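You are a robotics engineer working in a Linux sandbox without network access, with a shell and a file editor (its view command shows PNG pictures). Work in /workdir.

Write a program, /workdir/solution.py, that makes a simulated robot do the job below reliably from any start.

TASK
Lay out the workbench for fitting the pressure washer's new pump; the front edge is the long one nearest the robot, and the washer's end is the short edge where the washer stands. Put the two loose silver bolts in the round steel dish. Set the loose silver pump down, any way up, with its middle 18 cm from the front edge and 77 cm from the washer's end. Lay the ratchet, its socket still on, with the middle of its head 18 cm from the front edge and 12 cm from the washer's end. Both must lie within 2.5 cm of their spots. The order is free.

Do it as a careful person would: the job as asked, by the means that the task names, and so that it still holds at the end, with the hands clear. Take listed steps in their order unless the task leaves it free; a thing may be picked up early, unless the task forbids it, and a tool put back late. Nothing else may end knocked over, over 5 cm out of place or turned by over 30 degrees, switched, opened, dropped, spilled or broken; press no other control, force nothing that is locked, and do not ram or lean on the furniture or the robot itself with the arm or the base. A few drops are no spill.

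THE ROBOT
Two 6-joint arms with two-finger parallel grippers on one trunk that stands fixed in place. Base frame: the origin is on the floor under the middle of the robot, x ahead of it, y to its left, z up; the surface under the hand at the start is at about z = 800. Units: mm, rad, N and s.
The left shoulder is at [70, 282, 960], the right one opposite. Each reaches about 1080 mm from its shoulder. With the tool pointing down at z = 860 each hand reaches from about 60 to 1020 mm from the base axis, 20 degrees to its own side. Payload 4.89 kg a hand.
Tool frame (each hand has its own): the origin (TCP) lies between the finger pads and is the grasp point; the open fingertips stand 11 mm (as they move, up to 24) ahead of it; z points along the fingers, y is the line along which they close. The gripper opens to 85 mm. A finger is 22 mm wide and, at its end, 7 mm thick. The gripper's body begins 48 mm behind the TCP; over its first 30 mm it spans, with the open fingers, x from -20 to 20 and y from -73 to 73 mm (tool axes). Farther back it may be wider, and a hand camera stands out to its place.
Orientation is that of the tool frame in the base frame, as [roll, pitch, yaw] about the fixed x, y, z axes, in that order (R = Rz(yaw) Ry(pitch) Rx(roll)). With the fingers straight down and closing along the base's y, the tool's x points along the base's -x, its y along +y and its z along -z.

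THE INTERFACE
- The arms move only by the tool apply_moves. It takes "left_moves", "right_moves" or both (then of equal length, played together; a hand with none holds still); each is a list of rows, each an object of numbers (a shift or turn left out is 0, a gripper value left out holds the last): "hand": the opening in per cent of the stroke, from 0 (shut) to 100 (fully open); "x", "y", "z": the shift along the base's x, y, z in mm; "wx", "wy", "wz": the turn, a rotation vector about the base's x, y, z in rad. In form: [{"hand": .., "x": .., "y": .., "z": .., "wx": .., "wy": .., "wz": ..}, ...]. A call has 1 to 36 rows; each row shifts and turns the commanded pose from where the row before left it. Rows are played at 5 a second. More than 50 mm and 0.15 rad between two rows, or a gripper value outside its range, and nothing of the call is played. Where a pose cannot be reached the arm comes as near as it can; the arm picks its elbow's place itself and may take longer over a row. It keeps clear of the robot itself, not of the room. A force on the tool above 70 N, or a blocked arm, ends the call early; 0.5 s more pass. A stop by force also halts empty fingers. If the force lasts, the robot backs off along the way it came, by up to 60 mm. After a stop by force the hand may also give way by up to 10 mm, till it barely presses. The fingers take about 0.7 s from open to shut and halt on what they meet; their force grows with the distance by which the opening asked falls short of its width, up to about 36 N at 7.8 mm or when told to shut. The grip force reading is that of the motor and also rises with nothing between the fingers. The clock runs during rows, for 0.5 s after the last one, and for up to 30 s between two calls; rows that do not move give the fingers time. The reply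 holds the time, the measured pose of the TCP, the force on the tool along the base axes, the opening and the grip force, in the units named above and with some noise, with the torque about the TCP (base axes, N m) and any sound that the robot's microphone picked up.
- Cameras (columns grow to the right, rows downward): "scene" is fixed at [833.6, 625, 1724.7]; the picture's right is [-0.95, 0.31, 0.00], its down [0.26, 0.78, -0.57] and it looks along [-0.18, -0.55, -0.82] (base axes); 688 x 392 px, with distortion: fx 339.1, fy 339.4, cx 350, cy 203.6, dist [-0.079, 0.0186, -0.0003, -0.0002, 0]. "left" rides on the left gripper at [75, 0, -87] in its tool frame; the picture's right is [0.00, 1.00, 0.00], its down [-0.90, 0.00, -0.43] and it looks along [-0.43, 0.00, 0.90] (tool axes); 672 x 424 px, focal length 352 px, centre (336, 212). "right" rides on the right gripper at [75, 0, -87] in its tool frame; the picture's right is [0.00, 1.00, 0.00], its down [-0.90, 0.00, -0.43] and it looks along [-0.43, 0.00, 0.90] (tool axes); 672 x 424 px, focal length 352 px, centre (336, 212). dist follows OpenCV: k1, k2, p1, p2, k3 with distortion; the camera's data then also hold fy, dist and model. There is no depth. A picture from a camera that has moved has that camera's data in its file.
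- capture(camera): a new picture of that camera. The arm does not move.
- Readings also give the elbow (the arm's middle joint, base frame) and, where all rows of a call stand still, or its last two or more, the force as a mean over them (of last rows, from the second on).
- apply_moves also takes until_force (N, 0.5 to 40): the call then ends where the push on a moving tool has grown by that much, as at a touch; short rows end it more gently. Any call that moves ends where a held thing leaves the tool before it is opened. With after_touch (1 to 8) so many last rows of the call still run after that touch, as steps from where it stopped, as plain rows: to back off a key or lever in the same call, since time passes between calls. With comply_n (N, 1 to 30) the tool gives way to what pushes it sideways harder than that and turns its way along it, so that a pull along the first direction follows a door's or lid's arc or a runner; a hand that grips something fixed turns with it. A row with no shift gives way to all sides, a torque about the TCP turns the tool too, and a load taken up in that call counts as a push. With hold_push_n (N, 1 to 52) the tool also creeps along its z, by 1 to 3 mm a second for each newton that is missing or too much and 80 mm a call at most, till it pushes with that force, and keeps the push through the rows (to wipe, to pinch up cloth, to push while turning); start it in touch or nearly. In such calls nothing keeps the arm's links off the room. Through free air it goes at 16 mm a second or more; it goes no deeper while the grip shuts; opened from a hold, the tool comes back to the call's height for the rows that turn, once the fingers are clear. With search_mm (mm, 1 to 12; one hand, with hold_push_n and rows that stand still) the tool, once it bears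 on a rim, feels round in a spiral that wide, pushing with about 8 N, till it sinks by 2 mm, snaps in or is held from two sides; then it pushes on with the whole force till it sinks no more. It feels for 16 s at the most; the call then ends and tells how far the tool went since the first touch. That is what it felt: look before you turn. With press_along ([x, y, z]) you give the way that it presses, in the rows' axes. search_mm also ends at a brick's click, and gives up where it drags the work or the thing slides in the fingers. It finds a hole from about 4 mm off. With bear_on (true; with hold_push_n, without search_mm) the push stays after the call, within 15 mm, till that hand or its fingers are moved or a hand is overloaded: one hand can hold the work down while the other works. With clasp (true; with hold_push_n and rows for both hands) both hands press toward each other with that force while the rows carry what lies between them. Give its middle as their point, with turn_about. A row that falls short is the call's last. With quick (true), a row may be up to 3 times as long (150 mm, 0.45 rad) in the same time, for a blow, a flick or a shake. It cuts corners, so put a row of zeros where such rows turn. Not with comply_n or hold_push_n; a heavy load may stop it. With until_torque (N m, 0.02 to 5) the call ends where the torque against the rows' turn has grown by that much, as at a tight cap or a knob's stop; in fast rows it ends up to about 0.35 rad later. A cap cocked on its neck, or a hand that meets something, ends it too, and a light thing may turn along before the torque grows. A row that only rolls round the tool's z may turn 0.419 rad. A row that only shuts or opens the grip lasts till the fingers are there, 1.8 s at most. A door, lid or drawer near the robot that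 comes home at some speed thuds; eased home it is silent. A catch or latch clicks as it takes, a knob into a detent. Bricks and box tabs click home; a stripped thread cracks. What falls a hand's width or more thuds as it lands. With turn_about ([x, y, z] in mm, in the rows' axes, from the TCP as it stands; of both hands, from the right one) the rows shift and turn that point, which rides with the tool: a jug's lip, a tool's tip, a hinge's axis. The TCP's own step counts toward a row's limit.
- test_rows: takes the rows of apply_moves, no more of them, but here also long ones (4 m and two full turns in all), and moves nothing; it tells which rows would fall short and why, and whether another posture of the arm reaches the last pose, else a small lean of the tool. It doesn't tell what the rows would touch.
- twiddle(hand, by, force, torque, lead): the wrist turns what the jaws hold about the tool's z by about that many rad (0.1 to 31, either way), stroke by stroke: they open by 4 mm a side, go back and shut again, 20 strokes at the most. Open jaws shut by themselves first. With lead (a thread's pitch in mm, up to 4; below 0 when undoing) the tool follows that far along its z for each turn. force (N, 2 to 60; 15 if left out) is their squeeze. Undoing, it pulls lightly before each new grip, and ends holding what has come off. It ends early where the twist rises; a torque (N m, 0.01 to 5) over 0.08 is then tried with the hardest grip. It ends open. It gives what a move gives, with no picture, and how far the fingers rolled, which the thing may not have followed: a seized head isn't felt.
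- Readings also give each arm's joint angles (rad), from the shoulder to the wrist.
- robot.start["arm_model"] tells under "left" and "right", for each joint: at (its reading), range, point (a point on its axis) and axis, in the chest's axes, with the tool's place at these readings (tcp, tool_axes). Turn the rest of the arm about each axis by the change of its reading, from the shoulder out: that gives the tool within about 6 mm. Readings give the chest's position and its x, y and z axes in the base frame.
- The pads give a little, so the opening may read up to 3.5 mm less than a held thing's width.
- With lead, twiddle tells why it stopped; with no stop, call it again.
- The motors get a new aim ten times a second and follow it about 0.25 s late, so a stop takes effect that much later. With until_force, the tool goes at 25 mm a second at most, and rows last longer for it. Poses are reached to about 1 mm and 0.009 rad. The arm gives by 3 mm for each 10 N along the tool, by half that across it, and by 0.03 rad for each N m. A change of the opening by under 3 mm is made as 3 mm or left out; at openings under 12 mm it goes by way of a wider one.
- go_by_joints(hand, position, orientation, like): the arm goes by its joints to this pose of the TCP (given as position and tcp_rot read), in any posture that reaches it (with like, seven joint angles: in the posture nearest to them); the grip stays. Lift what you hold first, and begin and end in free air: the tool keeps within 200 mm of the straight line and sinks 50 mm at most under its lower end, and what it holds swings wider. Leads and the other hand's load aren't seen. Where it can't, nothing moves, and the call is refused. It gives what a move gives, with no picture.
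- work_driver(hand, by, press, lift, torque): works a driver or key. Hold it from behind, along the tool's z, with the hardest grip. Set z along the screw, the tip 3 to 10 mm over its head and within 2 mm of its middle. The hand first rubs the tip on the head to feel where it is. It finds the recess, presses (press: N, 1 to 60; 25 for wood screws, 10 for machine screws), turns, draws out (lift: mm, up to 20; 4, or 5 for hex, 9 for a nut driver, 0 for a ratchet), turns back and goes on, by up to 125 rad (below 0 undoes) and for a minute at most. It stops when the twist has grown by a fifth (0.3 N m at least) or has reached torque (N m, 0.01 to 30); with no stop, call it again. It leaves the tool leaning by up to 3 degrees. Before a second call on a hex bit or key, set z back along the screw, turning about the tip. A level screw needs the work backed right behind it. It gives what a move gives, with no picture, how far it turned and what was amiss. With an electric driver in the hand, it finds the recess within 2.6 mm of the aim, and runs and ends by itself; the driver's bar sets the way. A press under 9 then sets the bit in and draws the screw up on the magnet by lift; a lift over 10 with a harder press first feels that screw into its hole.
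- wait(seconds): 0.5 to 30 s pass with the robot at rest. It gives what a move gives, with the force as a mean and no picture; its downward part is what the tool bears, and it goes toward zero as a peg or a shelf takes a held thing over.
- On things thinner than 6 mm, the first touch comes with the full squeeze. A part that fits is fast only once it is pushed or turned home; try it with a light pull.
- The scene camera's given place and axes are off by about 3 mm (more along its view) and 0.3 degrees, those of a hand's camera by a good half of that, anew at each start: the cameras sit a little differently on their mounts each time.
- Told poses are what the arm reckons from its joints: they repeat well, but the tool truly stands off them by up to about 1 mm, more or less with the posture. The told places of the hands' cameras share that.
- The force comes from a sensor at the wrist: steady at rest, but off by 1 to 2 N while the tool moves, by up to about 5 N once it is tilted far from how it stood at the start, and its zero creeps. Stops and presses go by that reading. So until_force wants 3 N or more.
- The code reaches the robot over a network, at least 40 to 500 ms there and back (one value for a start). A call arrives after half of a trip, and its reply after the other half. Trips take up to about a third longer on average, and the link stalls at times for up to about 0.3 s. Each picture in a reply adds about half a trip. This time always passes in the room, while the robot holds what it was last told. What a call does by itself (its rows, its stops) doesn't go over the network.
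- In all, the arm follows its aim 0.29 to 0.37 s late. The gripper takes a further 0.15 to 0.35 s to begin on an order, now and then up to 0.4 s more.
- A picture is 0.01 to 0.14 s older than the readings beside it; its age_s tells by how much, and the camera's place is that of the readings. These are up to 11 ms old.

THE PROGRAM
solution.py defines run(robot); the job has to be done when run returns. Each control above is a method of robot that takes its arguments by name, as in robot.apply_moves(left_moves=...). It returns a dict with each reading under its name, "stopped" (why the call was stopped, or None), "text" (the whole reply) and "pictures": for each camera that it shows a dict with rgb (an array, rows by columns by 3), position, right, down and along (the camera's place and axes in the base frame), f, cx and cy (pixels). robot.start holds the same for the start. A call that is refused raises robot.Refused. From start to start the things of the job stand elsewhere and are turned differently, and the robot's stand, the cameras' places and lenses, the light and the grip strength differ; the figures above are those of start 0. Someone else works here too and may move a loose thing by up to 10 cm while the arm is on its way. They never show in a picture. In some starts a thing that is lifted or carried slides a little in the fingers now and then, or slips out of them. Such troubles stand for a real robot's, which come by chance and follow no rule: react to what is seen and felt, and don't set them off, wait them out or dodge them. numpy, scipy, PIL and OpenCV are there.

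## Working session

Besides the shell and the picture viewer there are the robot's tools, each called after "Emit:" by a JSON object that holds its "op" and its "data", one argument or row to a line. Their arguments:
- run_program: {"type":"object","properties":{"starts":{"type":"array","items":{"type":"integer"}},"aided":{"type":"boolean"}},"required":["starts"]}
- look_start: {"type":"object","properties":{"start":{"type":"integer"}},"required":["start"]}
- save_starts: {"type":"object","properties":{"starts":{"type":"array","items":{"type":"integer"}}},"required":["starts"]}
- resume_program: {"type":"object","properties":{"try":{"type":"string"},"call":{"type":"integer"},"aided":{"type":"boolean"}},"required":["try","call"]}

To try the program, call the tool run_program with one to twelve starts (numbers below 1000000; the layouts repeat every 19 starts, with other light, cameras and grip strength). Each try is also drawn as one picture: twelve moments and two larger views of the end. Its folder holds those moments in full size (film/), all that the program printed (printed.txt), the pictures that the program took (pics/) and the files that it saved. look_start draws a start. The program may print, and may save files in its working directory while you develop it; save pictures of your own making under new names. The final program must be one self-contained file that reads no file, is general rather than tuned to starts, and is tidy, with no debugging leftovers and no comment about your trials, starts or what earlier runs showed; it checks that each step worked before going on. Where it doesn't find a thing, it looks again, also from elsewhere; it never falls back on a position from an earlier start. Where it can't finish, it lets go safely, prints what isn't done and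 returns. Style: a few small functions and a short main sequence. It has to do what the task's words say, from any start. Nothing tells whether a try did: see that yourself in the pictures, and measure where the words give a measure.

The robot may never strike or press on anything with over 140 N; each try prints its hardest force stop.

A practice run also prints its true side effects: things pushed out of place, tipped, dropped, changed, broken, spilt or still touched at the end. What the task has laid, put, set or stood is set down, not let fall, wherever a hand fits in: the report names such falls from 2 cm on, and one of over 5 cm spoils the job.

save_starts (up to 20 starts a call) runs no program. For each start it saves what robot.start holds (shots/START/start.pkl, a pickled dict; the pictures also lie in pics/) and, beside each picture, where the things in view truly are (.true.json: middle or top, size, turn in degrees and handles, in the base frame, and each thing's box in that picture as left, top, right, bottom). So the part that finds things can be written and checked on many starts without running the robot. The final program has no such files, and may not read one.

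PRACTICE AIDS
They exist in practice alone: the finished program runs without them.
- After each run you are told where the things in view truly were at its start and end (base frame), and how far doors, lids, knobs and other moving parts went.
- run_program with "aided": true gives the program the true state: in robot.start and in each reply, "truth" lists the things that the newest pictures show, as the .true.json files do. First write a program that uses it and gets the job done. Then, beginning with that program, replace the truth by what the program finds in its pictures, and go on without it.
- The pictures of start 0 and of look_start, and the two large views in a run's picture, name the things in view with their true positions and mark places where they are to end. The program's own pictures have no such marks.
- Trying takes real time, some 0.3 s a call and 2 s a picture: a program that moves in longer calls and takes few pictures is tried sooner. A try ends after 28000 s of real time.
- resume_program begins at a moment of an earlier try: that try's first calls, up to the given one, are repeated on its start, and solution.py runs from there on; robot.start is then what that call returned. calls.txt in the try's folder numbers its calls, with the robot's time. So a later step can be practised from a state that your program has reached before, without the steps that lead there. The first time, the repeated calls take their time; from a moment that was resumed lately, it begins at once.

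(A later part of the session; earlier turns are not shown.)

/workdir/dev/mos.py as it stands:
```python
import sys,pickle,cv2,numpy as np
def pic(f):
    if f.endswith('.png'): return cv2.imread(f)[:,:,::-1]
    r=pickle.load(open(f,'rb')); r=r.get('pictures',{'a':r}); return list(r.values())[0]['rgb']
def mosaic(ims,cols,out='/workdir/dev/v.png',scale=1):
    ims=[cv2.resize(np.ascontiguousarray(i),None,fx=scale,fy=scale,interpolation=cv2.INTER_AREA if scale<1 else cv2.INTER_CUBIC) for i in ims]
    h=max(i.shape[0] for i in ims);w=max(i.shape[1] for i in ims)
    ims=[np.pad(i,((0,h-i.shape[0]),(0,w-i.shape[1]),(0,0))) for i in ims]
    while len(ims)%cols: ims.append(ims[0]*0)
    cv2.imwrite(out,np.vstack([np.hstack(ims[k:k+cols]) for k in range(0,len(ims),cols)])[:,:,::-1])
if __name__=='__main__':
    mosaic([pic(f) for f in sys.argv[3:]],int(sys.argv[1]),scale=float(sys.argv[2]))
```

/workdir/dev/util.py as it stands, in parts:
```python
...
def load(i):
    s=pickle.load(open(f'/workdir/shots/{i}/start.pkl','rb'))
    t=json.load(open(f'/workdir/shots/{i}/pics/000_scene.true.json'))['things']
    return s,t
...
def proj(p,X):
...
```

Emit:
{"op": "run_program", "data": {
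  "starts": [0,4,17],
  "aided": true
}}

```text
start 0: the program ran to its end; ended at 35 s after 20 calls; force stops 0; side effects: none; picture: runs/007_start0/film.png
truly, at the start (base frame, mm): pump bolt middle [845.0, 337.0, 806.0], turned -138.0 degrees; steel parts dish middle [615.0, 124.0, 821.0], turned 89.0 degrees; pump bolt middle [932.0, 367.0, 806.0], turned 30.0 degrees; new pump middle [560.0, -65.0, 868.0], turned -83.0 degrees; workbench top [882.0, -274.0, 800.0], turned -90.0 degrees; ratchet middle [990.0, 324.0, 813.0], turned -126.0 degrees; new pump drive sleeve middle [569.0, -52.0, 919.0], turned to 35.0 degrees (shut 0.0, open 360.0); new pump inlet nut middle [468.0, -108.0, 832.0], turned to 16.7 degrees (shut 0.0, open 360.0); new pump soap barb middle [525.0, 11.0, 852.0], slid to 0.0 (shut 0.0, open 0.0); hose coupler middle [943.0, 296.0, 1169.0], turned -135.0 degrees
truly, at the end (base frame, mm): pump bolt middle [845.0, 337.0, 806.0], turned -138.0 degrees; steel parts dish middle [615.0, 124.0, 821.0], turned 89.0 degrees; pump bolt middle [932.0, 367.0, 806.0], turned 30.0 degrees; new pump middle [657.0, -287.0, 868.0], turned -85.0 degrees; workbench top [882.0, -274.0, 800.0], turned -90.0 degrees; ratchet middle [990.0, 324.0, 813.0], turned -126.0 degrees; new pump drive sleeve middle [667.0, -275.0, 919.0], turned to 35.0 degrees (shut 0.0, open 360.0); new pump soap barb middle [625.0, -210.0, 852.0], slid to 0.0 (shut 0.0, open 0.0); new pump inlet nut middle [564.0, -327.0, 832.0], turned to 17.9 degrees (shut 0.0, open 360.0); socket middle [865.0, -270.0, 813.0], turned -115.0 degrees; socket middle [869.0, -306.0, 813.0], turned -95.0 degrees; socket middle [865.0, -342.0, 813.0], turned -75.0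 degrees; socket middle [869.0, -378.0, 813.0], turned -55.0 degrees; extension bar middle [752.0, -500.0, 807.0], turned 2.0 degrees; right washer wheel middle [885.0, 36.0, 953.0], turned to 0.0 degrees (shut 0.0, open 360.0); spanner middle [600.0, -550.0, 804.0], turned -90.0 degrees
truly, parts that move: new pump drive sleeve turns from 0 (shut) to 360 (open) degrees: 35 at the start, 35 to 35 on the way, 35 at the end; new pump inlet nut turns from 0 (shut) to 360 (open) degrees: 16.7 at the start, 16.7 to 17.9 on the way, 17.9 at the end; new pump soap barb slides from 0 (shut) to 0 (open) mm: 0 at the start, 0 to 0 on the way, 0 at the end; right washer wheel turns from 0 (shut) to 360 (open) degrees: 0 at the start, 0 to 0 on the way, 0 at the end; fuel tank slides from 0 (shut) to 0 (open) mm: -0 at the start, -0 to -0 on the way, -0 at the end; engine switch turns from 0 (shut) to 90 (open) degrees: 0 at the start, 0 to 0 on the way, 0 at the end; old pump inlet nut turns from 0 (shut) to 360 (open) degrees: -0 at the start, -0 to -0 on the way, -0 at the end
right go [ 674.  -26. 1089.] err [-10.1  -1.9  -0.3] 3.6
right go [674. -26. 982.] err [-10.2  -2.8  -0.3] 5.0
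right go [648. -43. 920.] err [-11.   -2.5  -0.6] 13.7
(z931 F[1 2 0] w35.3 g36) (z920 F[1 3 3] w40.9 g36)
    pump [559.0, -65.0, 868.0] -84.0 [0.18, 0.23, 0.96]
(z943 F[ -3   2 -14] w34.7 g36) (z932 F[  3  -2 -12] w40.0 g36)
    pump [562.0, -61.0, 874.0] -84.0 [0.13, 0.13, 0.98]
(z947 F[ -3   2 -14] w34.7 g36) (z935 F[  4  -2 -11] w40.0 g35)
    pump [653.0, -295.0, 878.0] -84.0 [0.13, 0.13, 0.98]
(z940 F[ -2   2 -11] w34.7 g36) (z929 F[ 3 -1 -7] w40.0 g36) stopped in row 8 (right hand): the force on the tool changed by as much as was asked; the commanded pose now lies on the row's line, as far along as the tool got
(z940 F[1 1 0] w64.4 g1) (z929 F[1 0 1] w63.6 g0)
    pump [657.0, -287.0, 868.0] -85.0 [0.19, 0.23, 0.96]
goal [ 650. -300.]

start 4: the program ran to its end; ended at 30 s after 20 calls; force stops 0; side effects: none; picture: runs/007_start4/film.png
truly, at the start (base frame, mm): pump bolt middle [845.0, 287.0, 806.0], turned -138.0 degrees; steel parts dish middle [577.0, 18.0, 821.0], turned -11.0 degrees; pump bolt middle [932.0, 317.0, 806.0], turned 30.0 degrees; new pump middle [596.0, -222.0, 869.0], turned -86.0 degrees; workbench top [882.0, -324.0, 800.0], turned -90.0 degrees; ratchet middle [990.0, 274.0, 813.0], turned -126.0 degrees; new pump drive sleeve middle [599.0, -213.0, 921.0], turned to 35.0 degrees (shut 0.0, open 360.0); new pump soap barb middle [564.0, -145.0, 855.0], slid to 0.0 (shut 0.0, open 0.0); new pump inlet nut middle [508.0, -260.0, 820.0], turned to 18.7 degrees (shut 0.0, open 360.0); hose coupler middle [943.0, 246.0, 1169.0], turned -135.0 degrees; right washer wheel middle [885.0, -14.0, 953.0], turned to 0.0 degrees (shut 0.0, open 360.0)
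truly, at the end (base frame, mm): pump bolt middle [845.0, 287.0, 806.0], turned -138.0 degrees; steel parts dish middle [577.0, 18.0, 821.0], turned -11.0 degrees; pump bolt middle [932.0, 317.0, 806.0], turned 30.0 degrees; new pump middle [651.0, -344.0, 869.0], turned -89.0 degrees; workbench top [882.0, -324.0, 800.0], turned -90.0 degrees; ratchet middle [990.0, 274.0, 813.0], turned -126.0 degrees; new pump drive sleeve middle [655.0, -336.0, 922.0], turned to 35.0 degrees (shut 0.0, open 360.0); new pump soap barb middle [625.0, -265.0, 855.0], slid to 0.0 (shut 0.0, open 0.0); new pump inlet nut middle [562.0, -377.0, 818.0], turned to 31.1 degrees (shut 0.0, open 360.0); socket middle [865.0, -320.0, 813.0], turned -115.0 degrees; socket middle [869.0, -356.0, 813.0], turned -95.0 degrees; socket middle [865.0, -392.0, 813.0], turned -75.0 degrees; socket middle [869.0, -428.0, 813.0], turned -55.0 degrees; extension bar middle [752.0, -550.0, 807.0], turned 2.0 degrees; right washer wheel middle [885.0, -14.0, 953.0], turned to 0.0 degrees (shut 0.0, open 360.0); spanner middle [600.0, -600.0, 804.0], turned -90.0 degrees
truly, parts that move: new pump drive sleeve turns from 0 (shut) to 360 (open) degrees: 35 at the start, 35 to 35 on the way, 35 at the end; new pump soap barb slides from 0 (shut) to 0 (open) mm: 0 at the start, 0 to 0 on the way, 0 at the end; new pump inlet nut turns from 0 (shut) to 360 (open) degrees: 18.7 at the start, 18.7 to 31.1 on the way, 31.1 at the end; right washer wheel turns from 0 (shut) to 360 (open) degrees: 0 at the start, 0 to 0 on the way, 0 at the end; engine switch turns from 0 (shut) to 90 (open) degrees: 0 at the start, 0 to 0 on the way, 0 at the end
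(z932 F[0 0 0] w35.2 g25) (z932 F[0 0 1] w35.6 g24)
    pump [596.0, -222.0, 869.0] -86.0 [0.07, 0.16, 0.99]
(z944 F[ -3   2 -13] w34.8 g24) (z945 F[  3  -1 -12] w35.2 g24)
    pump [599.0, -216.0, 876.0] -86.0 [0.02, 0.06, 1.0]
(z947 F[ -2   2 -14] w34.8 g24) (z948 F[  2  -1 -11] w35.2 g24)
    pump [653.0, -344.0, 879.0] -86.0 [0.01, 0.05, 1.0]
(z943 F[ -1   0 -11] w34.8 g24) (z942 F[  1   0 -10] w35.2 g23) stopped in row 8 (left hand): the force on the tool changed by as much as was asked; the commanded pose now lies on the row's line, as far along as the tool got
(z943 F[0 0 0] w64.3 g0) (z942 F[0 1 0] w63.6 g0)
    pump [651.0, -344.0, 869.0] -89.0 [0.06, 0.15, 0.99]
goal [ 650. -350.]

start 17: the program ran to its end; ended at 36 s after 20 calls; force stops 0; side effects: none; picture: runs/007_start17/film.png
truly, at the start (base frame, mm): pump bolt middle [795.0, 238.0, 806.0], turned -138.0 degrees; steel parts dish middle [503.0, -23.0, 821.0], turned -18.0 degrees; pump bolt middle [882.0, 268.0, 806.0], turned 30.0 degrees; new pump middle [514.0, -263.0, 869.0], turned -86.0 degrees; workbench top [833.0, -373.0, 800.0], turned -90.0 degrees; ratchet middle [940.0, 224.0, 813.0], turned -126.0 degrees; hose coupler middle [893.0, 196.0, 1169.0], turned -135.0 degrees; new pump drive sleeve middle [518.0, -254.0, 921.0], turned to 35.0 degrees (shut 0.0, open 360.0); socket middle [878.0, 170.0, 817.0], turned -126.0 degrees; fuel tank middle [970.0, 78.0, 1192.0], slid to -0.0 (shut 0.0, open 0.0); right washer wheel middle [835.0, -63.0, 953.0], turned to 0.0 degrees (shut 0.0, open 360.0); old pump inlet nut middle [966.0, 103.0, 876.0], turned to -0.0 degrees (shut 0.0, open 360.0); fuel cap middle [968.0, 75.0, 1272.0], turned -135.0 degrees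; socket middle [815.0, -442.0, 813.0], turned -75.0 degrees; pressure hose middle [954.0, 196.0, 1360.0]; socket middle [815.0, -370.0, 813.0], turned -115.0 degrees
truly, at the end (base frame, mm): pump bolt middle [795.0, 238.0, 806.0], turned -138.0 degrees; steel parts dish middle [503.0, -23.0, 821.0], turned -18.0 degrees; pump bolt middle [882.0, 268.0, 806.0], turned 30.0 degrees; new pump middle [601.0, -400.0, 869.0], turned -86.0 degrees; workbench top [833.0, -373.0, 800.0], turned -90.0 degrees; ratchet middle [940.0, 224.0, 813.0], turned -126.0 degrees; new pump drive sleeve middle [604.0, -392.0, 922.0], turned to 35.0 degrees (shut 0.0, open 360.0); new pump soap barb middle [570.0, -323.0, 855.0], slid to 0.0 (shut 0.0, open 0.0); new pump inlet nut middle [514.0, -439.0, 818.0], turned to 31.2 degrees (shut 0.0, open 360.0); socket middle [815.0, -370.0, 813.0], turned -115.0 degrees; socket middle [819.0, -406.0, 813.0], turned -95.0 degrees; socket middle [815.0, -442.0, 813.0], turned -75.0 degrees; socket middle [819.0, -478.0, 813.0], turned -55.0 degrees; extension bar middle [702.0, -600.0, 807.0], turned 2.0 degrees; right washer wheel middle [835.0, -63.0, 953.0], turned to 0.0 degrees (shut 0.0, open 360.0); spanner middle [550.0, -650.0, 804.0], turned -90.0 degrees
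truly, parts that move: new pump drive sleeve turns from 0 (shut) to 360 (open) degrees: 35 at the start, 35 to 35 on the way, 35 at the end; fuel tank slides from 0 (shut) to 0 (open) mm: -0 at the start, -0 to -0 on the way, -0 at the end; right washer wheel turns from 0 (shut) to 360 (open) degrees: 0 at the start, 0 to 0 on the way, 0 at the end; old pump inlet nut turns from 0 (shut) to 360 (open) degrees: -0 at the start, -0 to -0 on the way, -0 at the end; new pump inlet nut turns from 0 (shut) to 360 (open) degrees: 18.7 at the start, 18.7 to 31.2 on the way, 31.2 at the end; new pump soap barb slides from 0 (shut) to 0 (open) mm: 0 at the start, 0 to 0 on the way, 0 at the end
(z932 F[0 1 0] w35.6 g38) (z932 F[0 0 1] w35.2 g38)
    pump [514.0, -263.0, 869.0] -86.0 [0.07, 0.16, 0.99]
(z942 F[ -5   1 -14] w35.2 g38) (z944 F[  4  -3 -11] w34.8 g37)
    pump [517.0, -259.0, 876.0] -86.0 [0.01, 0.08, 1.0]
(z948 F[-8  7 -7] w34.4 g38) (z946 F[  7  -6 -12] w34.8 g38)
    pump [605.0, -396.0, 877.0] -86.0 [0.0, 0.07, 1.0]
(z948 F[-4  1 -8] w34.4 g38) (z945 F[  4  -4 -11] w34.8 g38) stopped in row 5 (left hand): the force on the tool changed by as much as was asked; the commanded pose now lies on the row's line, as far along as the tool got
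(z948 F[0 0 0] w64.0 g0) (z945 F[ 0 -1  0] w64.0 g0)
    pump [601.0, -400.0, 869.0] -86.0 [0.06, 0.15, 0.99]
goal [ 601. -399.]
```

```bash
cd /workdir
cd dev; cat > b.py <<'E'
from util import *
from mos import mosaic
import itertools
P=[pickle.load(open(f'../runs/003_start4/w{k}.pkl','rb'))['pictures']['left'] for k in range(4)]
C=np.array([470,420,800]); M=np.array([[1,1,0],[-1,1,0],[0,0,2**.5]])/2**.5
B=[((-41,-760,0),(15,-448,306)),((422,-760,0),(478,-448,306)),((10,-700,195),(430,-505,260)),((10,-520,195),(55,-455,600)),((380,-520,195),(425,-455,600)),((60,-520,335),(400,-435,600)),((195,-475,300),(245,-425,440)),((165,-700,50),(300,-548,195))]
ims=[]
for p in P:
    im=(255*(p['rgb']/255.)**.7).astype(np.uint8)
    for lo,hi in B:
        v=hi[1]; q=np.array([[lo[0],v,lo[2]],[hi[0],v,lo[2]],[hi[0],v,hi[2]],[lo[0],v,hi[2]]])@M+C
        cv2.polylines(im,[proj(p,q).round().astype(np.int32)],True,(255,0,0),1)
    ims.append(im[::-1,::-1])
mosaic(ims,2)
E
python3 b.py
```

```text
(no output)
```

View /workdir/dev/v.png

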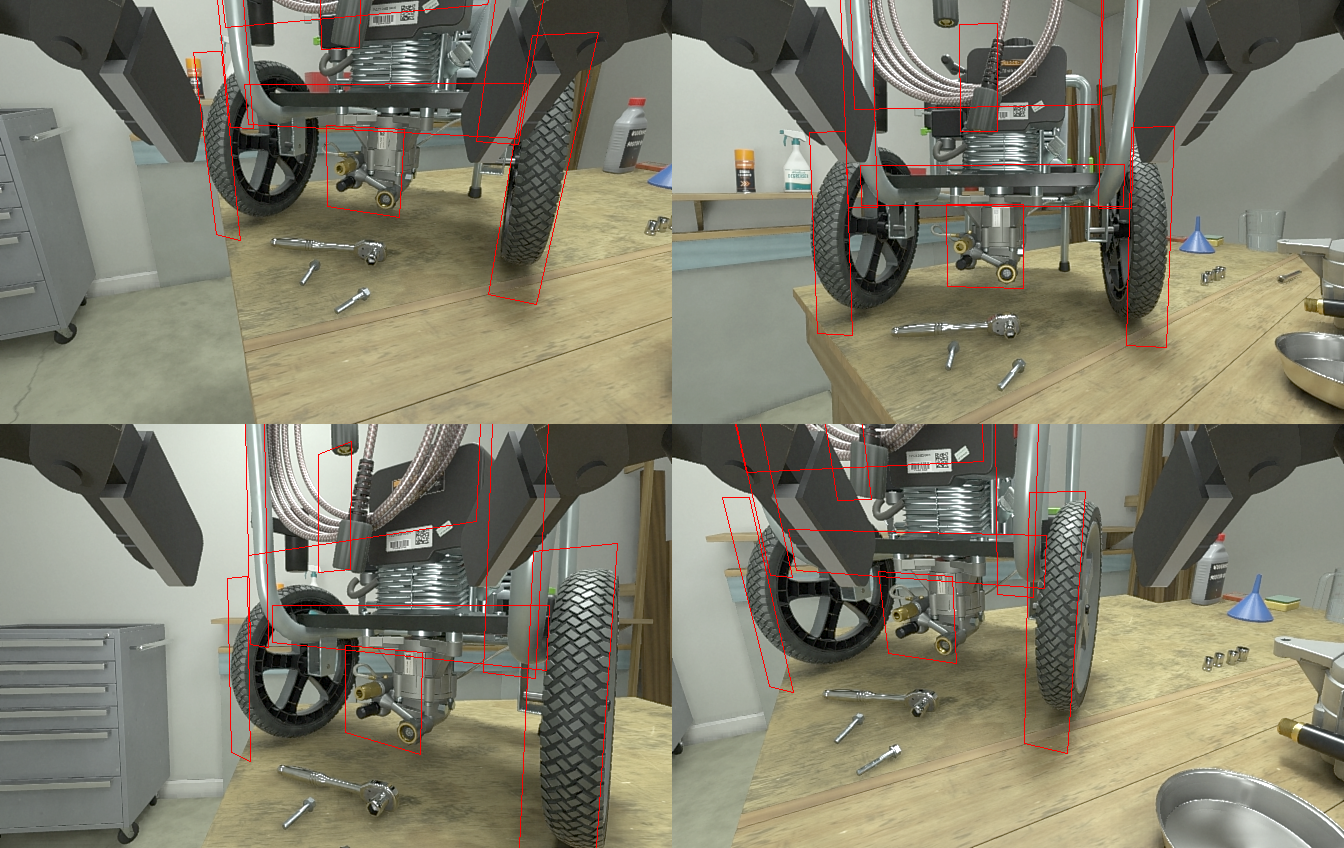

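```bash
cd /workdir; ls; ls dev runs; cat dev/head.py; cat dev/util.py; cat dev/mos.py
```

```text
dev
pics
runs
shots
solution.py
start0
dev:
a.py
b.py
c.py
hand0.png
hand12.png
hand16.png
hand4.png
hand8.png
head.py
mos.py
pumpframe.pkl
scene0.png
scene12.png
scene18.png
scene6.png
summ.py
summ2.py
util.py
v.png
washer.py

runs:
002_start4
003_start4
004_start0
004_start2
004_start3
004_start4
004_start7
004_start9
005_start7
006_start7
007_start0
007_start17
007_start4
import pickle, time
import numpy as np
from scipy.spatial.transform import Rotation as Rot
class Arm:
    def __init__(s, robot, side):
        s.robot, s.side, s.last = robot, side, robot.start
        s.sync()
    def sync(s): s.cp,s.cR=s.p,s.R
    @property
    def p(s): return np.array(s.last[s.side+'_position'],float)
    @property
    def R(s): return Rot.from_euler('xyz', s.last[s.side+'_tcp_rot']).as_matrix()
    def rows(s, p, R=None, step=40., turn=.13):
        d=np.asarray(p,float)-s.cp
        w=np.zeros(3) if R is None else Rot.from_matrix(R@s.cR.T).as_rotvec()
        n=max(1,int(np.ceil(max(np.linalg.norm(d)/step,np.linalg.norm(w)/turn))))
        return [dict(zip(('x','y','z','wx','wy','wz'),map(float,np.r_[d,w]/n))) for _ in range(n)]
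    def play(s, rows, **kw):
        for k in range(0,len(rows),36):
            s.last=s.robot.apply_moves(**{s.side+'_moves':rows[k:k+36]},**kw)
            if s.last['stopped']: print('STOP',s.last['stopped']); s.sync(); break
            for r in rows[k:k+36]:
                s.cp=s.cp+[r.get(a,0) for a in 'xyz']; s.cR=Rot.from_rotvec([r.get('w'+a,0) for a in 'xyz']).as_matrix()@s.cR
        return s.last
    def go(s,p,R=None,step=40.,**kw):
        r=s.play(s.rows(p,R,step),**kw)
        if np.linalg.norm(s.p-p)>3: print(s.side,'go',np.round(p),'err',np.round(s.p-p,1),r['time_s'])
        return r
    def snap(s,name):
        r=s.robot.capture(camera=s.side)
        pickle.dump(r,open(name+'.pkl','wb'))
        return r
def frame(z,x):
    z=np.array(z,float);z/=np.linalg.norm(z);x=np.array(x,float);x-=z*(x@z);x/=np.linalg.norm(x)
    return np.c_[x,np.cross(z,x),z]
CAMP=np.array([75,0,-87.]); CAMZ=np.array([-.43,0,.903])
def view(target,R,dist):
    return np.asarray(target,float)-R@CAMZ*dist-R@CAMP
def rz(a): return Rot.from_euler('z',a,degrees=True).as_matrix()
def ry(a): return Rot.from_euler('y',a,degrees=True).as_matrix()
D=frame([0,0,-1],[-1,0,0])
def show(r,s,tag): print(tag,r['time_s'],r[s+'_position'],'F',r[s+'_wrist_force'],'T',r[s+'_wrist_torque'],'w',r[s+'_grip_width'],r[s+'_finger_force'],r['stopped'] or '')
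def find(r,name): return [o for o in r['truth'] if o['name']==name]
def pump(r,say=True):
    a,b=find(r,'new pump')[0],find(r,'new pump drive sleeve')[0]
    n=np.array(b['axis']);n/=np.linalg.norm(n)
    if say: print('    pump',a['centre'],a['yaw'],b['axis'])
    o=np.array(a['centre'])+76.3*n
    ey=-np.array([np.cos(np.radians(a['yaw'])),np.sin(np.radians(a['yaw'])),0]);ey[2]=-(ey@n)/n[2]
    ex=np.cross(ey,n);ex/=np.linalg.norm(ex)
    return o,n,ex
import pickle, json, numpy as np, cv2
def load(i):
    s=pickle.load(open(f'/workdir/shots/{i}/start.pkl','rb'))
    t=json.load(open(f'/workdir/shots/{i}/pics/000_scene.true.json'))['things']
    return s,t
def corner(t):
    b=[o for o in t if o['name']=='workbench'][0]['top']
    return np.array([round((b[0]-412)/10)*10,round((b[1]+744)/10)*10,0.])
def Rm(p): return np.array([p['right'],p['down'],p['along']],float)
def proj(p,X):
    X=np.atleast_2d(np.asarray(X,float))
    c=(X-np.asarray(p['position']))@Rm(p).T
    x,y=c[:,0]/c[:,2],c[:,1]/c[:,2]
    if 'dist' in p:
        k1,k2,p1,p2,k3=p['dist']; r=x*x+y*y; d=1+k1*r+k2*r*r+k3*r**3
        x,y=x*d+2*p1*x*y+p2*(r+2*x*x),y*d+p1*(r+2*y*y)+2*p2*x*y
    uv=np.c_[p['f']*x+p['cx'],p.get('fy',p['f'])*y+p['cy']]
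    uv[c[:,2]<=1]=np.nan
    return uv
def ray(p,uv):
    uv=np.atleast_2d(np.asarray(uv,float))
    K=np.array([[p['f'],0,p['cx']],[0,p.get('fy',p['f']),p['cy']],[0,0,1]])
    n=cv2.undistortPoints(uv[:,None],K,np.asarray(p.get('dist',np.zeros(5)),float))[:,0]
    d=np.c_[n,np.ones(len(n))]@Rm(p)
    return d/np.linalg.norm(d,axis=1)[:,None]
def onz(p,uv,z):
    d=ray(p,uv); o=np.asarray(p['position'])
    return o+d*((z-o[2])/d[:,2])[:,None]
def tri(obs):
    A=np.zeros((3,3));b=np.zeros(3)
    for o,d in obs:
        M=np.eye(3)-np.outer(d,d);A+=M;b+=M@o
    X=np.linalg.solve(A,b)
    return X,[round(float(np.linalg.norm(np.cross(X-o,d))),1) for o,d in obs]
import sys,pickle,cv2,numpy as np
def pic(f):
    if f.endswith('.png'): return cv2.imread(f)[:,:,::-1]
    r=pickle.load(open(f,'rb')); r=r.get('pictures',{'a':r}); return list(r.values())[0]['rgb']
def mosaic(ims,cols,out='/workdir/dev/v.png',scale=1):
    ims=[cv2.resize(np.ascontiguousarray(i),None,fx=scale,fy=scale,interpolation=cv2.INTER_AREA if scale<1 else cv2.INTER_CUBIC) for i in ims]
    h=max(i.shape[0] for i in ims);w=max(i.shape[1] for i in ims)
    ims=[np.pad(i,((0,h-i.shape[0]),(0,w-i.shape[1]),(0,0))) for i in ims]
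    while len(ims)%cols: ims.append(ims[0]*0)
    cv2.imwrite(out,np.vstack([np.hstack(ims[k:k+cols]) for k in range(0,len(ims),cols)])[:,:,::-1])
if __name__=='__main__':
    mosaic([pic(f) for f in sys.argv[3:]],int(sys.argv[1]),scale=float(sys.argv[2]))
```

```bash
cd /workdir; cat solution.py | tail -80
```

```text
import pickle, time
import numpy as np
from scipy.spatial.transform import Rotation as Rot
class Arm:
    def __init__(s, robot, side):
        s.robot, s.side, s.last = robot, side, robot.start
        s.sync()
    def sync(s): s.cp,s.cR=s.p,s.R
    @property
    def p(s): return np.array(s.last[s.side+'_position'],float)
    @property
    def R(s): return Rot.from_euler('xyz', s.last[s.side+'_tcp_rot']).as_matrix()
    def rows(s, p, R=None, step=40., turn=.13):
        d=np.asarray(p,float)-s.cp
        w=np.zeros(3) if R is None else Rot.from_matrix(R@s.cR.T).as_rotvec()
        n=max(1,int(np.ceil(max(np.linalg.norm(d)/step,np.linalg.norm(w)/turn))))
        return [dict(zip(('x','y','z','wx','wy','wz'),map(float,np.r_[d,w]/n))) for _ in range(n)]
    def play(s, rows, **kw):
        for k in range(0,len(rows),36):
            s.last=s.robot.apply_moves(**{s.side+'_moves':rows[k:k+36]},**kw)
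            if s.last['stopped']: print('STOP',s.last['stopped']); s.sync(); break
            for r in rows[k:k+36]:
                s.cp=s.cp+[r.get(a,0) for a in 'xyz']; s.cR=Rot.from_rotvec([r.get('w'+a,0) for a in 'xyz']).as_matrix()@s.cR
        return s.last
    def go(s,p,R=None,step=40.,**kw):
        r=s.play(s.rows(p,R,step),**kw)
        if np.linalg.norm(s.p-p)>3: print(s.side,'go',np.round(p),'err',np.round(s.p-p,1),r['time_s'])
        return r
    def snap(s,name):
        r=s.robot.capture(camera=s.side)
        pickle.dump(r,open(name+'.pkl','wb'))
        return r
def frame(z,x):
    z=np.array(z,float);z/=np.linalg.norm(z);x=np.array(x,float);x-=z*(x@z);x/=np.linalg.norm(x)
    return np.c_[x,np.cross(z,x),z]
CAMP=np.array([75,0,-87.]); CAMZ=np.array([-.43,0,.903])
def view(target,R,dist):
    return np.asarray(target,float)-R@CAMZ*dist-R@CAMP
def rz(a): return Rot.from_euler('z',a,degrees=True).as_matrix()
def ry(a): return Rot.from_euler('y',a,degrees=True).as_matrix()
D=frame([0,0,-1],[-1,0,0])
def show(r,s,tag): print(tag,r['time_s'],r[s+'_position'],'F',r[s+'_wrist_force'],'T',r[s+'_wrist_torque'],'w',r[s+'_grip_width'],r[s+'_finger_force'],r['stopped'] or '')
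def find(r,name): return [o for o in r['truth'] if o['name']==name]
def pump(r,say=True):
    a,b=find(r,'new pump')[0],find(r,'new pump drive sleeve')[0]
    n=np.array(b['axis']);n/=np.linalg.norm(n)
    if say: print('    pump',a['centre'],a['yaw'],b['axis'])
    o=np.array(a['centre'])+76.3*n
    ey=-np.array([np.cos(np.radians(a['yaw'])),np.sin(np.radians(a['yaw'])),0]);ey[2]=-(ey@n)/n[2]
    ex=np.cross(ey,n);ex/=np.linalg.norm(ex)
    return o,n,ex
def run(robot):
    L,Rr=Arm(robot,'left'),Arm(robot,'right')
    def both(rows,**kw):
        r=robot.apply_moves(left_moves=rows,right_moves=rows,**kw); L.last=Rr.last=r; L.sync(); Rr.sync(); return r
    def brief(r): return ' '.join('(z%.0f F%s w%.1f g%.0f)'%(r[s+'_position'][2],np.round(r[s+'_wrist_force']).astype(int),r[s+'_grip_width'],r[s+'_finger_force']) for s in('left','right'))+(' '+r['stopped'] if r['stopped'] else '')
    top=np.array(find(robot.start,'workbench')[0]['top']); goal=top[:2]+[-412+180,744-770]
    o,n,ex=pump(robot.start,False)
    Rr.go(view(o,D,260),D); o,n,ex=pump(Rr.snap('p0'),False)
    G={}
    for arm,ang,cam in((Rr,0,-1),(L,126.7,1)):
        e=Rot.from_rotvec(n*np.radians(ang)).apply(ex); t=np.radians(12)
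        R=frame(-n*np.cos(t)-e*np.sin(t),e*cam); G[arm]=(o+e*77-n*6,R)
        p=G[arm][0]-R[:,2]*70
        arm.go([*p[:2],max(arm.p[2],p[2])],R); arm.go(p); arm.play([{'hand':75}])
    for arm in G: arm.go(*G[arm],step=15)
    print(brief(both([{'hand':0}]+[{}]*3))); c=pump(Rr.snap('p1'))[0]-76.3*n
    print(brief(both([{'z':2}]*8+[{}]*3))); pump(Rr.snap('p2'))
    d=goal-c[:2]; w=np.sin(np.linspace(0,np.pi,int(np.linalg.norm(d)/9)+4)[1:-1]);w/=w.sum()
    print(brief(both([{'x':d[0]*k,'y':d[1]*k} for k in w]+[{}]*3))); pump(Rr.snap('p3'))
    print(brief(both([{'z':-1.5}]*20,until_force=8)))
    print(brief(both([{'hand':75}]+[{}]*2)))
    both([{'z':15}]*5); pump(Rr.snap('p4')); print('goal',goal)
```

View /workdir/start0/pics/000_scene.png

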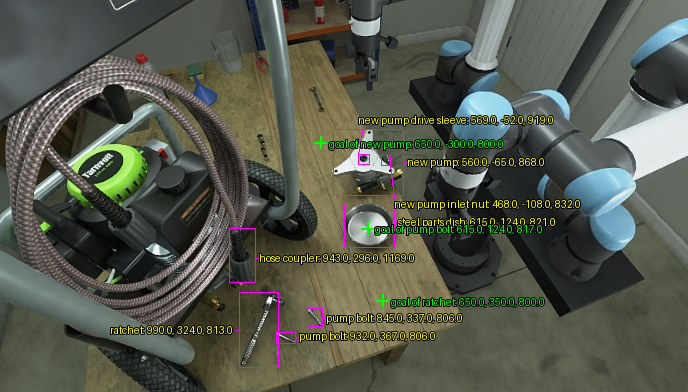

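```bash
cd /workdir; python3 dev/mos.py 2 1 runs/003_start4/w4.pkl runs/003_start4/w5.pkl runs/003_start4/w6.pkl runs/003_start4/w7.pkl runs/003_start4/w8.pkl runs/003_start4/w0.pkl; cat dev/washer.py; python3 - <<'E'
import pickle,pprint
s=pickle.load(open('/workdir/shots/4/start.pkl','rb'))
pprint.pprint(s['arm_model'],width=200,compact=True)
print([k for k in s])
E
```

```text
import numpy as np
# washer model, in start-0 coordinates (bench corner at 470,470). capsules (a,b,r)
u=np.array([.7071,.7071,0]); v=np.array([-.7071,.7071,0]); z=np.array([0,0,1.])
W=np.array([885,36,0.])+u*263   # axle middle
def P(a,b,c): return W+u*a+v*b+z*c
def model():
    C=[]
    for s in(-1,1):
        ring=[P(s*263,135*np.cos(t),953+135*np.sin(t)) for t in np.linspace(0,2*np.pi,17)]
        C+=[('wheel',a,b,24) for a,b in zip(ring,ring[1:])]
        tube=[P(s*195,60,1000),P(s*195,135,1010),P(s*195,160,1060),P(s*195,290,1640),P(s*195,400,1800)]
        C+=[('tube',a,b,17) for a,b in zip(tube,tube[1:])]
    C.append(('coupler',np.array([943,296,1120.]),np.array([935,290,1240.]),22))
    for d in (110,135,160,185):
        ring=[P(0+150*np.cos(t),d+(30*np.sin(t)),1360+185*np.sin(t)) for t in np.linspace(0,2*np.pi,17)]
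        C+=[('hose',a,b,12) for a,b in zip(ring,ring[1:])]
    C.append(('plate',P(-200,60,1005),P(200,60,1005),20))
    C.append(('oldpump',P(-50,40,875),P(40,40,875),35))
    return C
{'left': {'at': [0.18343, 0.01885, 0.0, 1.6722, 1.69035, 1.5708, 0.18221],
          'axis': [[0.0, 0.0, -1.0], [0.1824, 0.9832, 0.0], [0.0, 0.0, 0.0], [0.1824, 0.9832, 0.0], [-0.1824, -0.9832, 0.0], [0.9832, -0.1824, -0.0009], [0.0008, -0.0002, 1.0]],
          'point': [[60.0, 420.0, 0.0], [34.8, 284.3, 0.0], [34.8, 284.3, 0.0], [66.6, 411.7, 424.9], [449.3, 340.7, 377.9], [426.1, 215.8, 377.9], [524.3, 197.6, 277.8]],
          'range': [[-2.96706, 2.96706], [-1.65806, 1.95477], [0.0, 0.0], [0.03491, 2.86234], [-1.15192, 4.76475], [-2.96706, 2.96706], [-3.05433, 3.05433]],
          'slides': [False, False, False, False, False, False, False],
          'tcp': [524.2, 197.6, 135.7],
          'tool_axes': [[-1.0, 0.0013, 0.0008], [0.0013, 1.0, 0.0002], [-0.0008, 0.0002, -1.0]]},
 'right': {'at': [0.08779, -0.06807, 0.0, 1.81235, 1.74411, 1.56975, 0.08814],
           'axis': [[0.0, 0.0, 1.0], [-0.0877, 0.9961, 0.0], [0.0, 0.0, 0.0], [-0.0877, 0.9961, 0.0], [0.0877, -0.9961, 0.0], [-0.9961, -0.0877, 0.0003], [-0.0004, 0.001, -1.0]],
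           'point': [[60.0, -420.0, 0.0], [47.9, -282.5, 0.0], [47.9, -282.5, 0.0], [30.6, -415.6, 424.0], [415.2, -381.7, 356.3], [404.1, -255.2, 356.3], [503.7, -246.3, 256.3]],
           'range': [[-2.96706, 2.96706], [-1.65806, 1.95477], [0.0, 0.0], [0.03491, 2.86234], [-1.15192, 4.76475], [-2.96706, 2.96706], [-3.05433, 3.05433]],
           'slides': [False, False, False, False, False, False, False],
           'tcp': [503.6, -246.2, 114.2],
           'tool_axes': [[-1.0, 0.0002, 0.0004], [0.0002, 1.0, 0.001], [-0.0004, 0.001, -1.0]]}}
['stopped', 'text', 'time_s', 'left_position', 'left_tcp_rot', 'left_wrist_force', 'left_wrist_torque', 'left_grip_width', 'left_finger_force', 'left_joint angles', 'left_elbow', 'right_position', 'right_tcp_rot', 'right_wrist_force', 'right_wrist_torque', 'right_grip_width', 'right_finger_force', 'right_joint angles', 'right_elbow', 'chest position', 'chest axes', 'pictures', 'arm_model']
```

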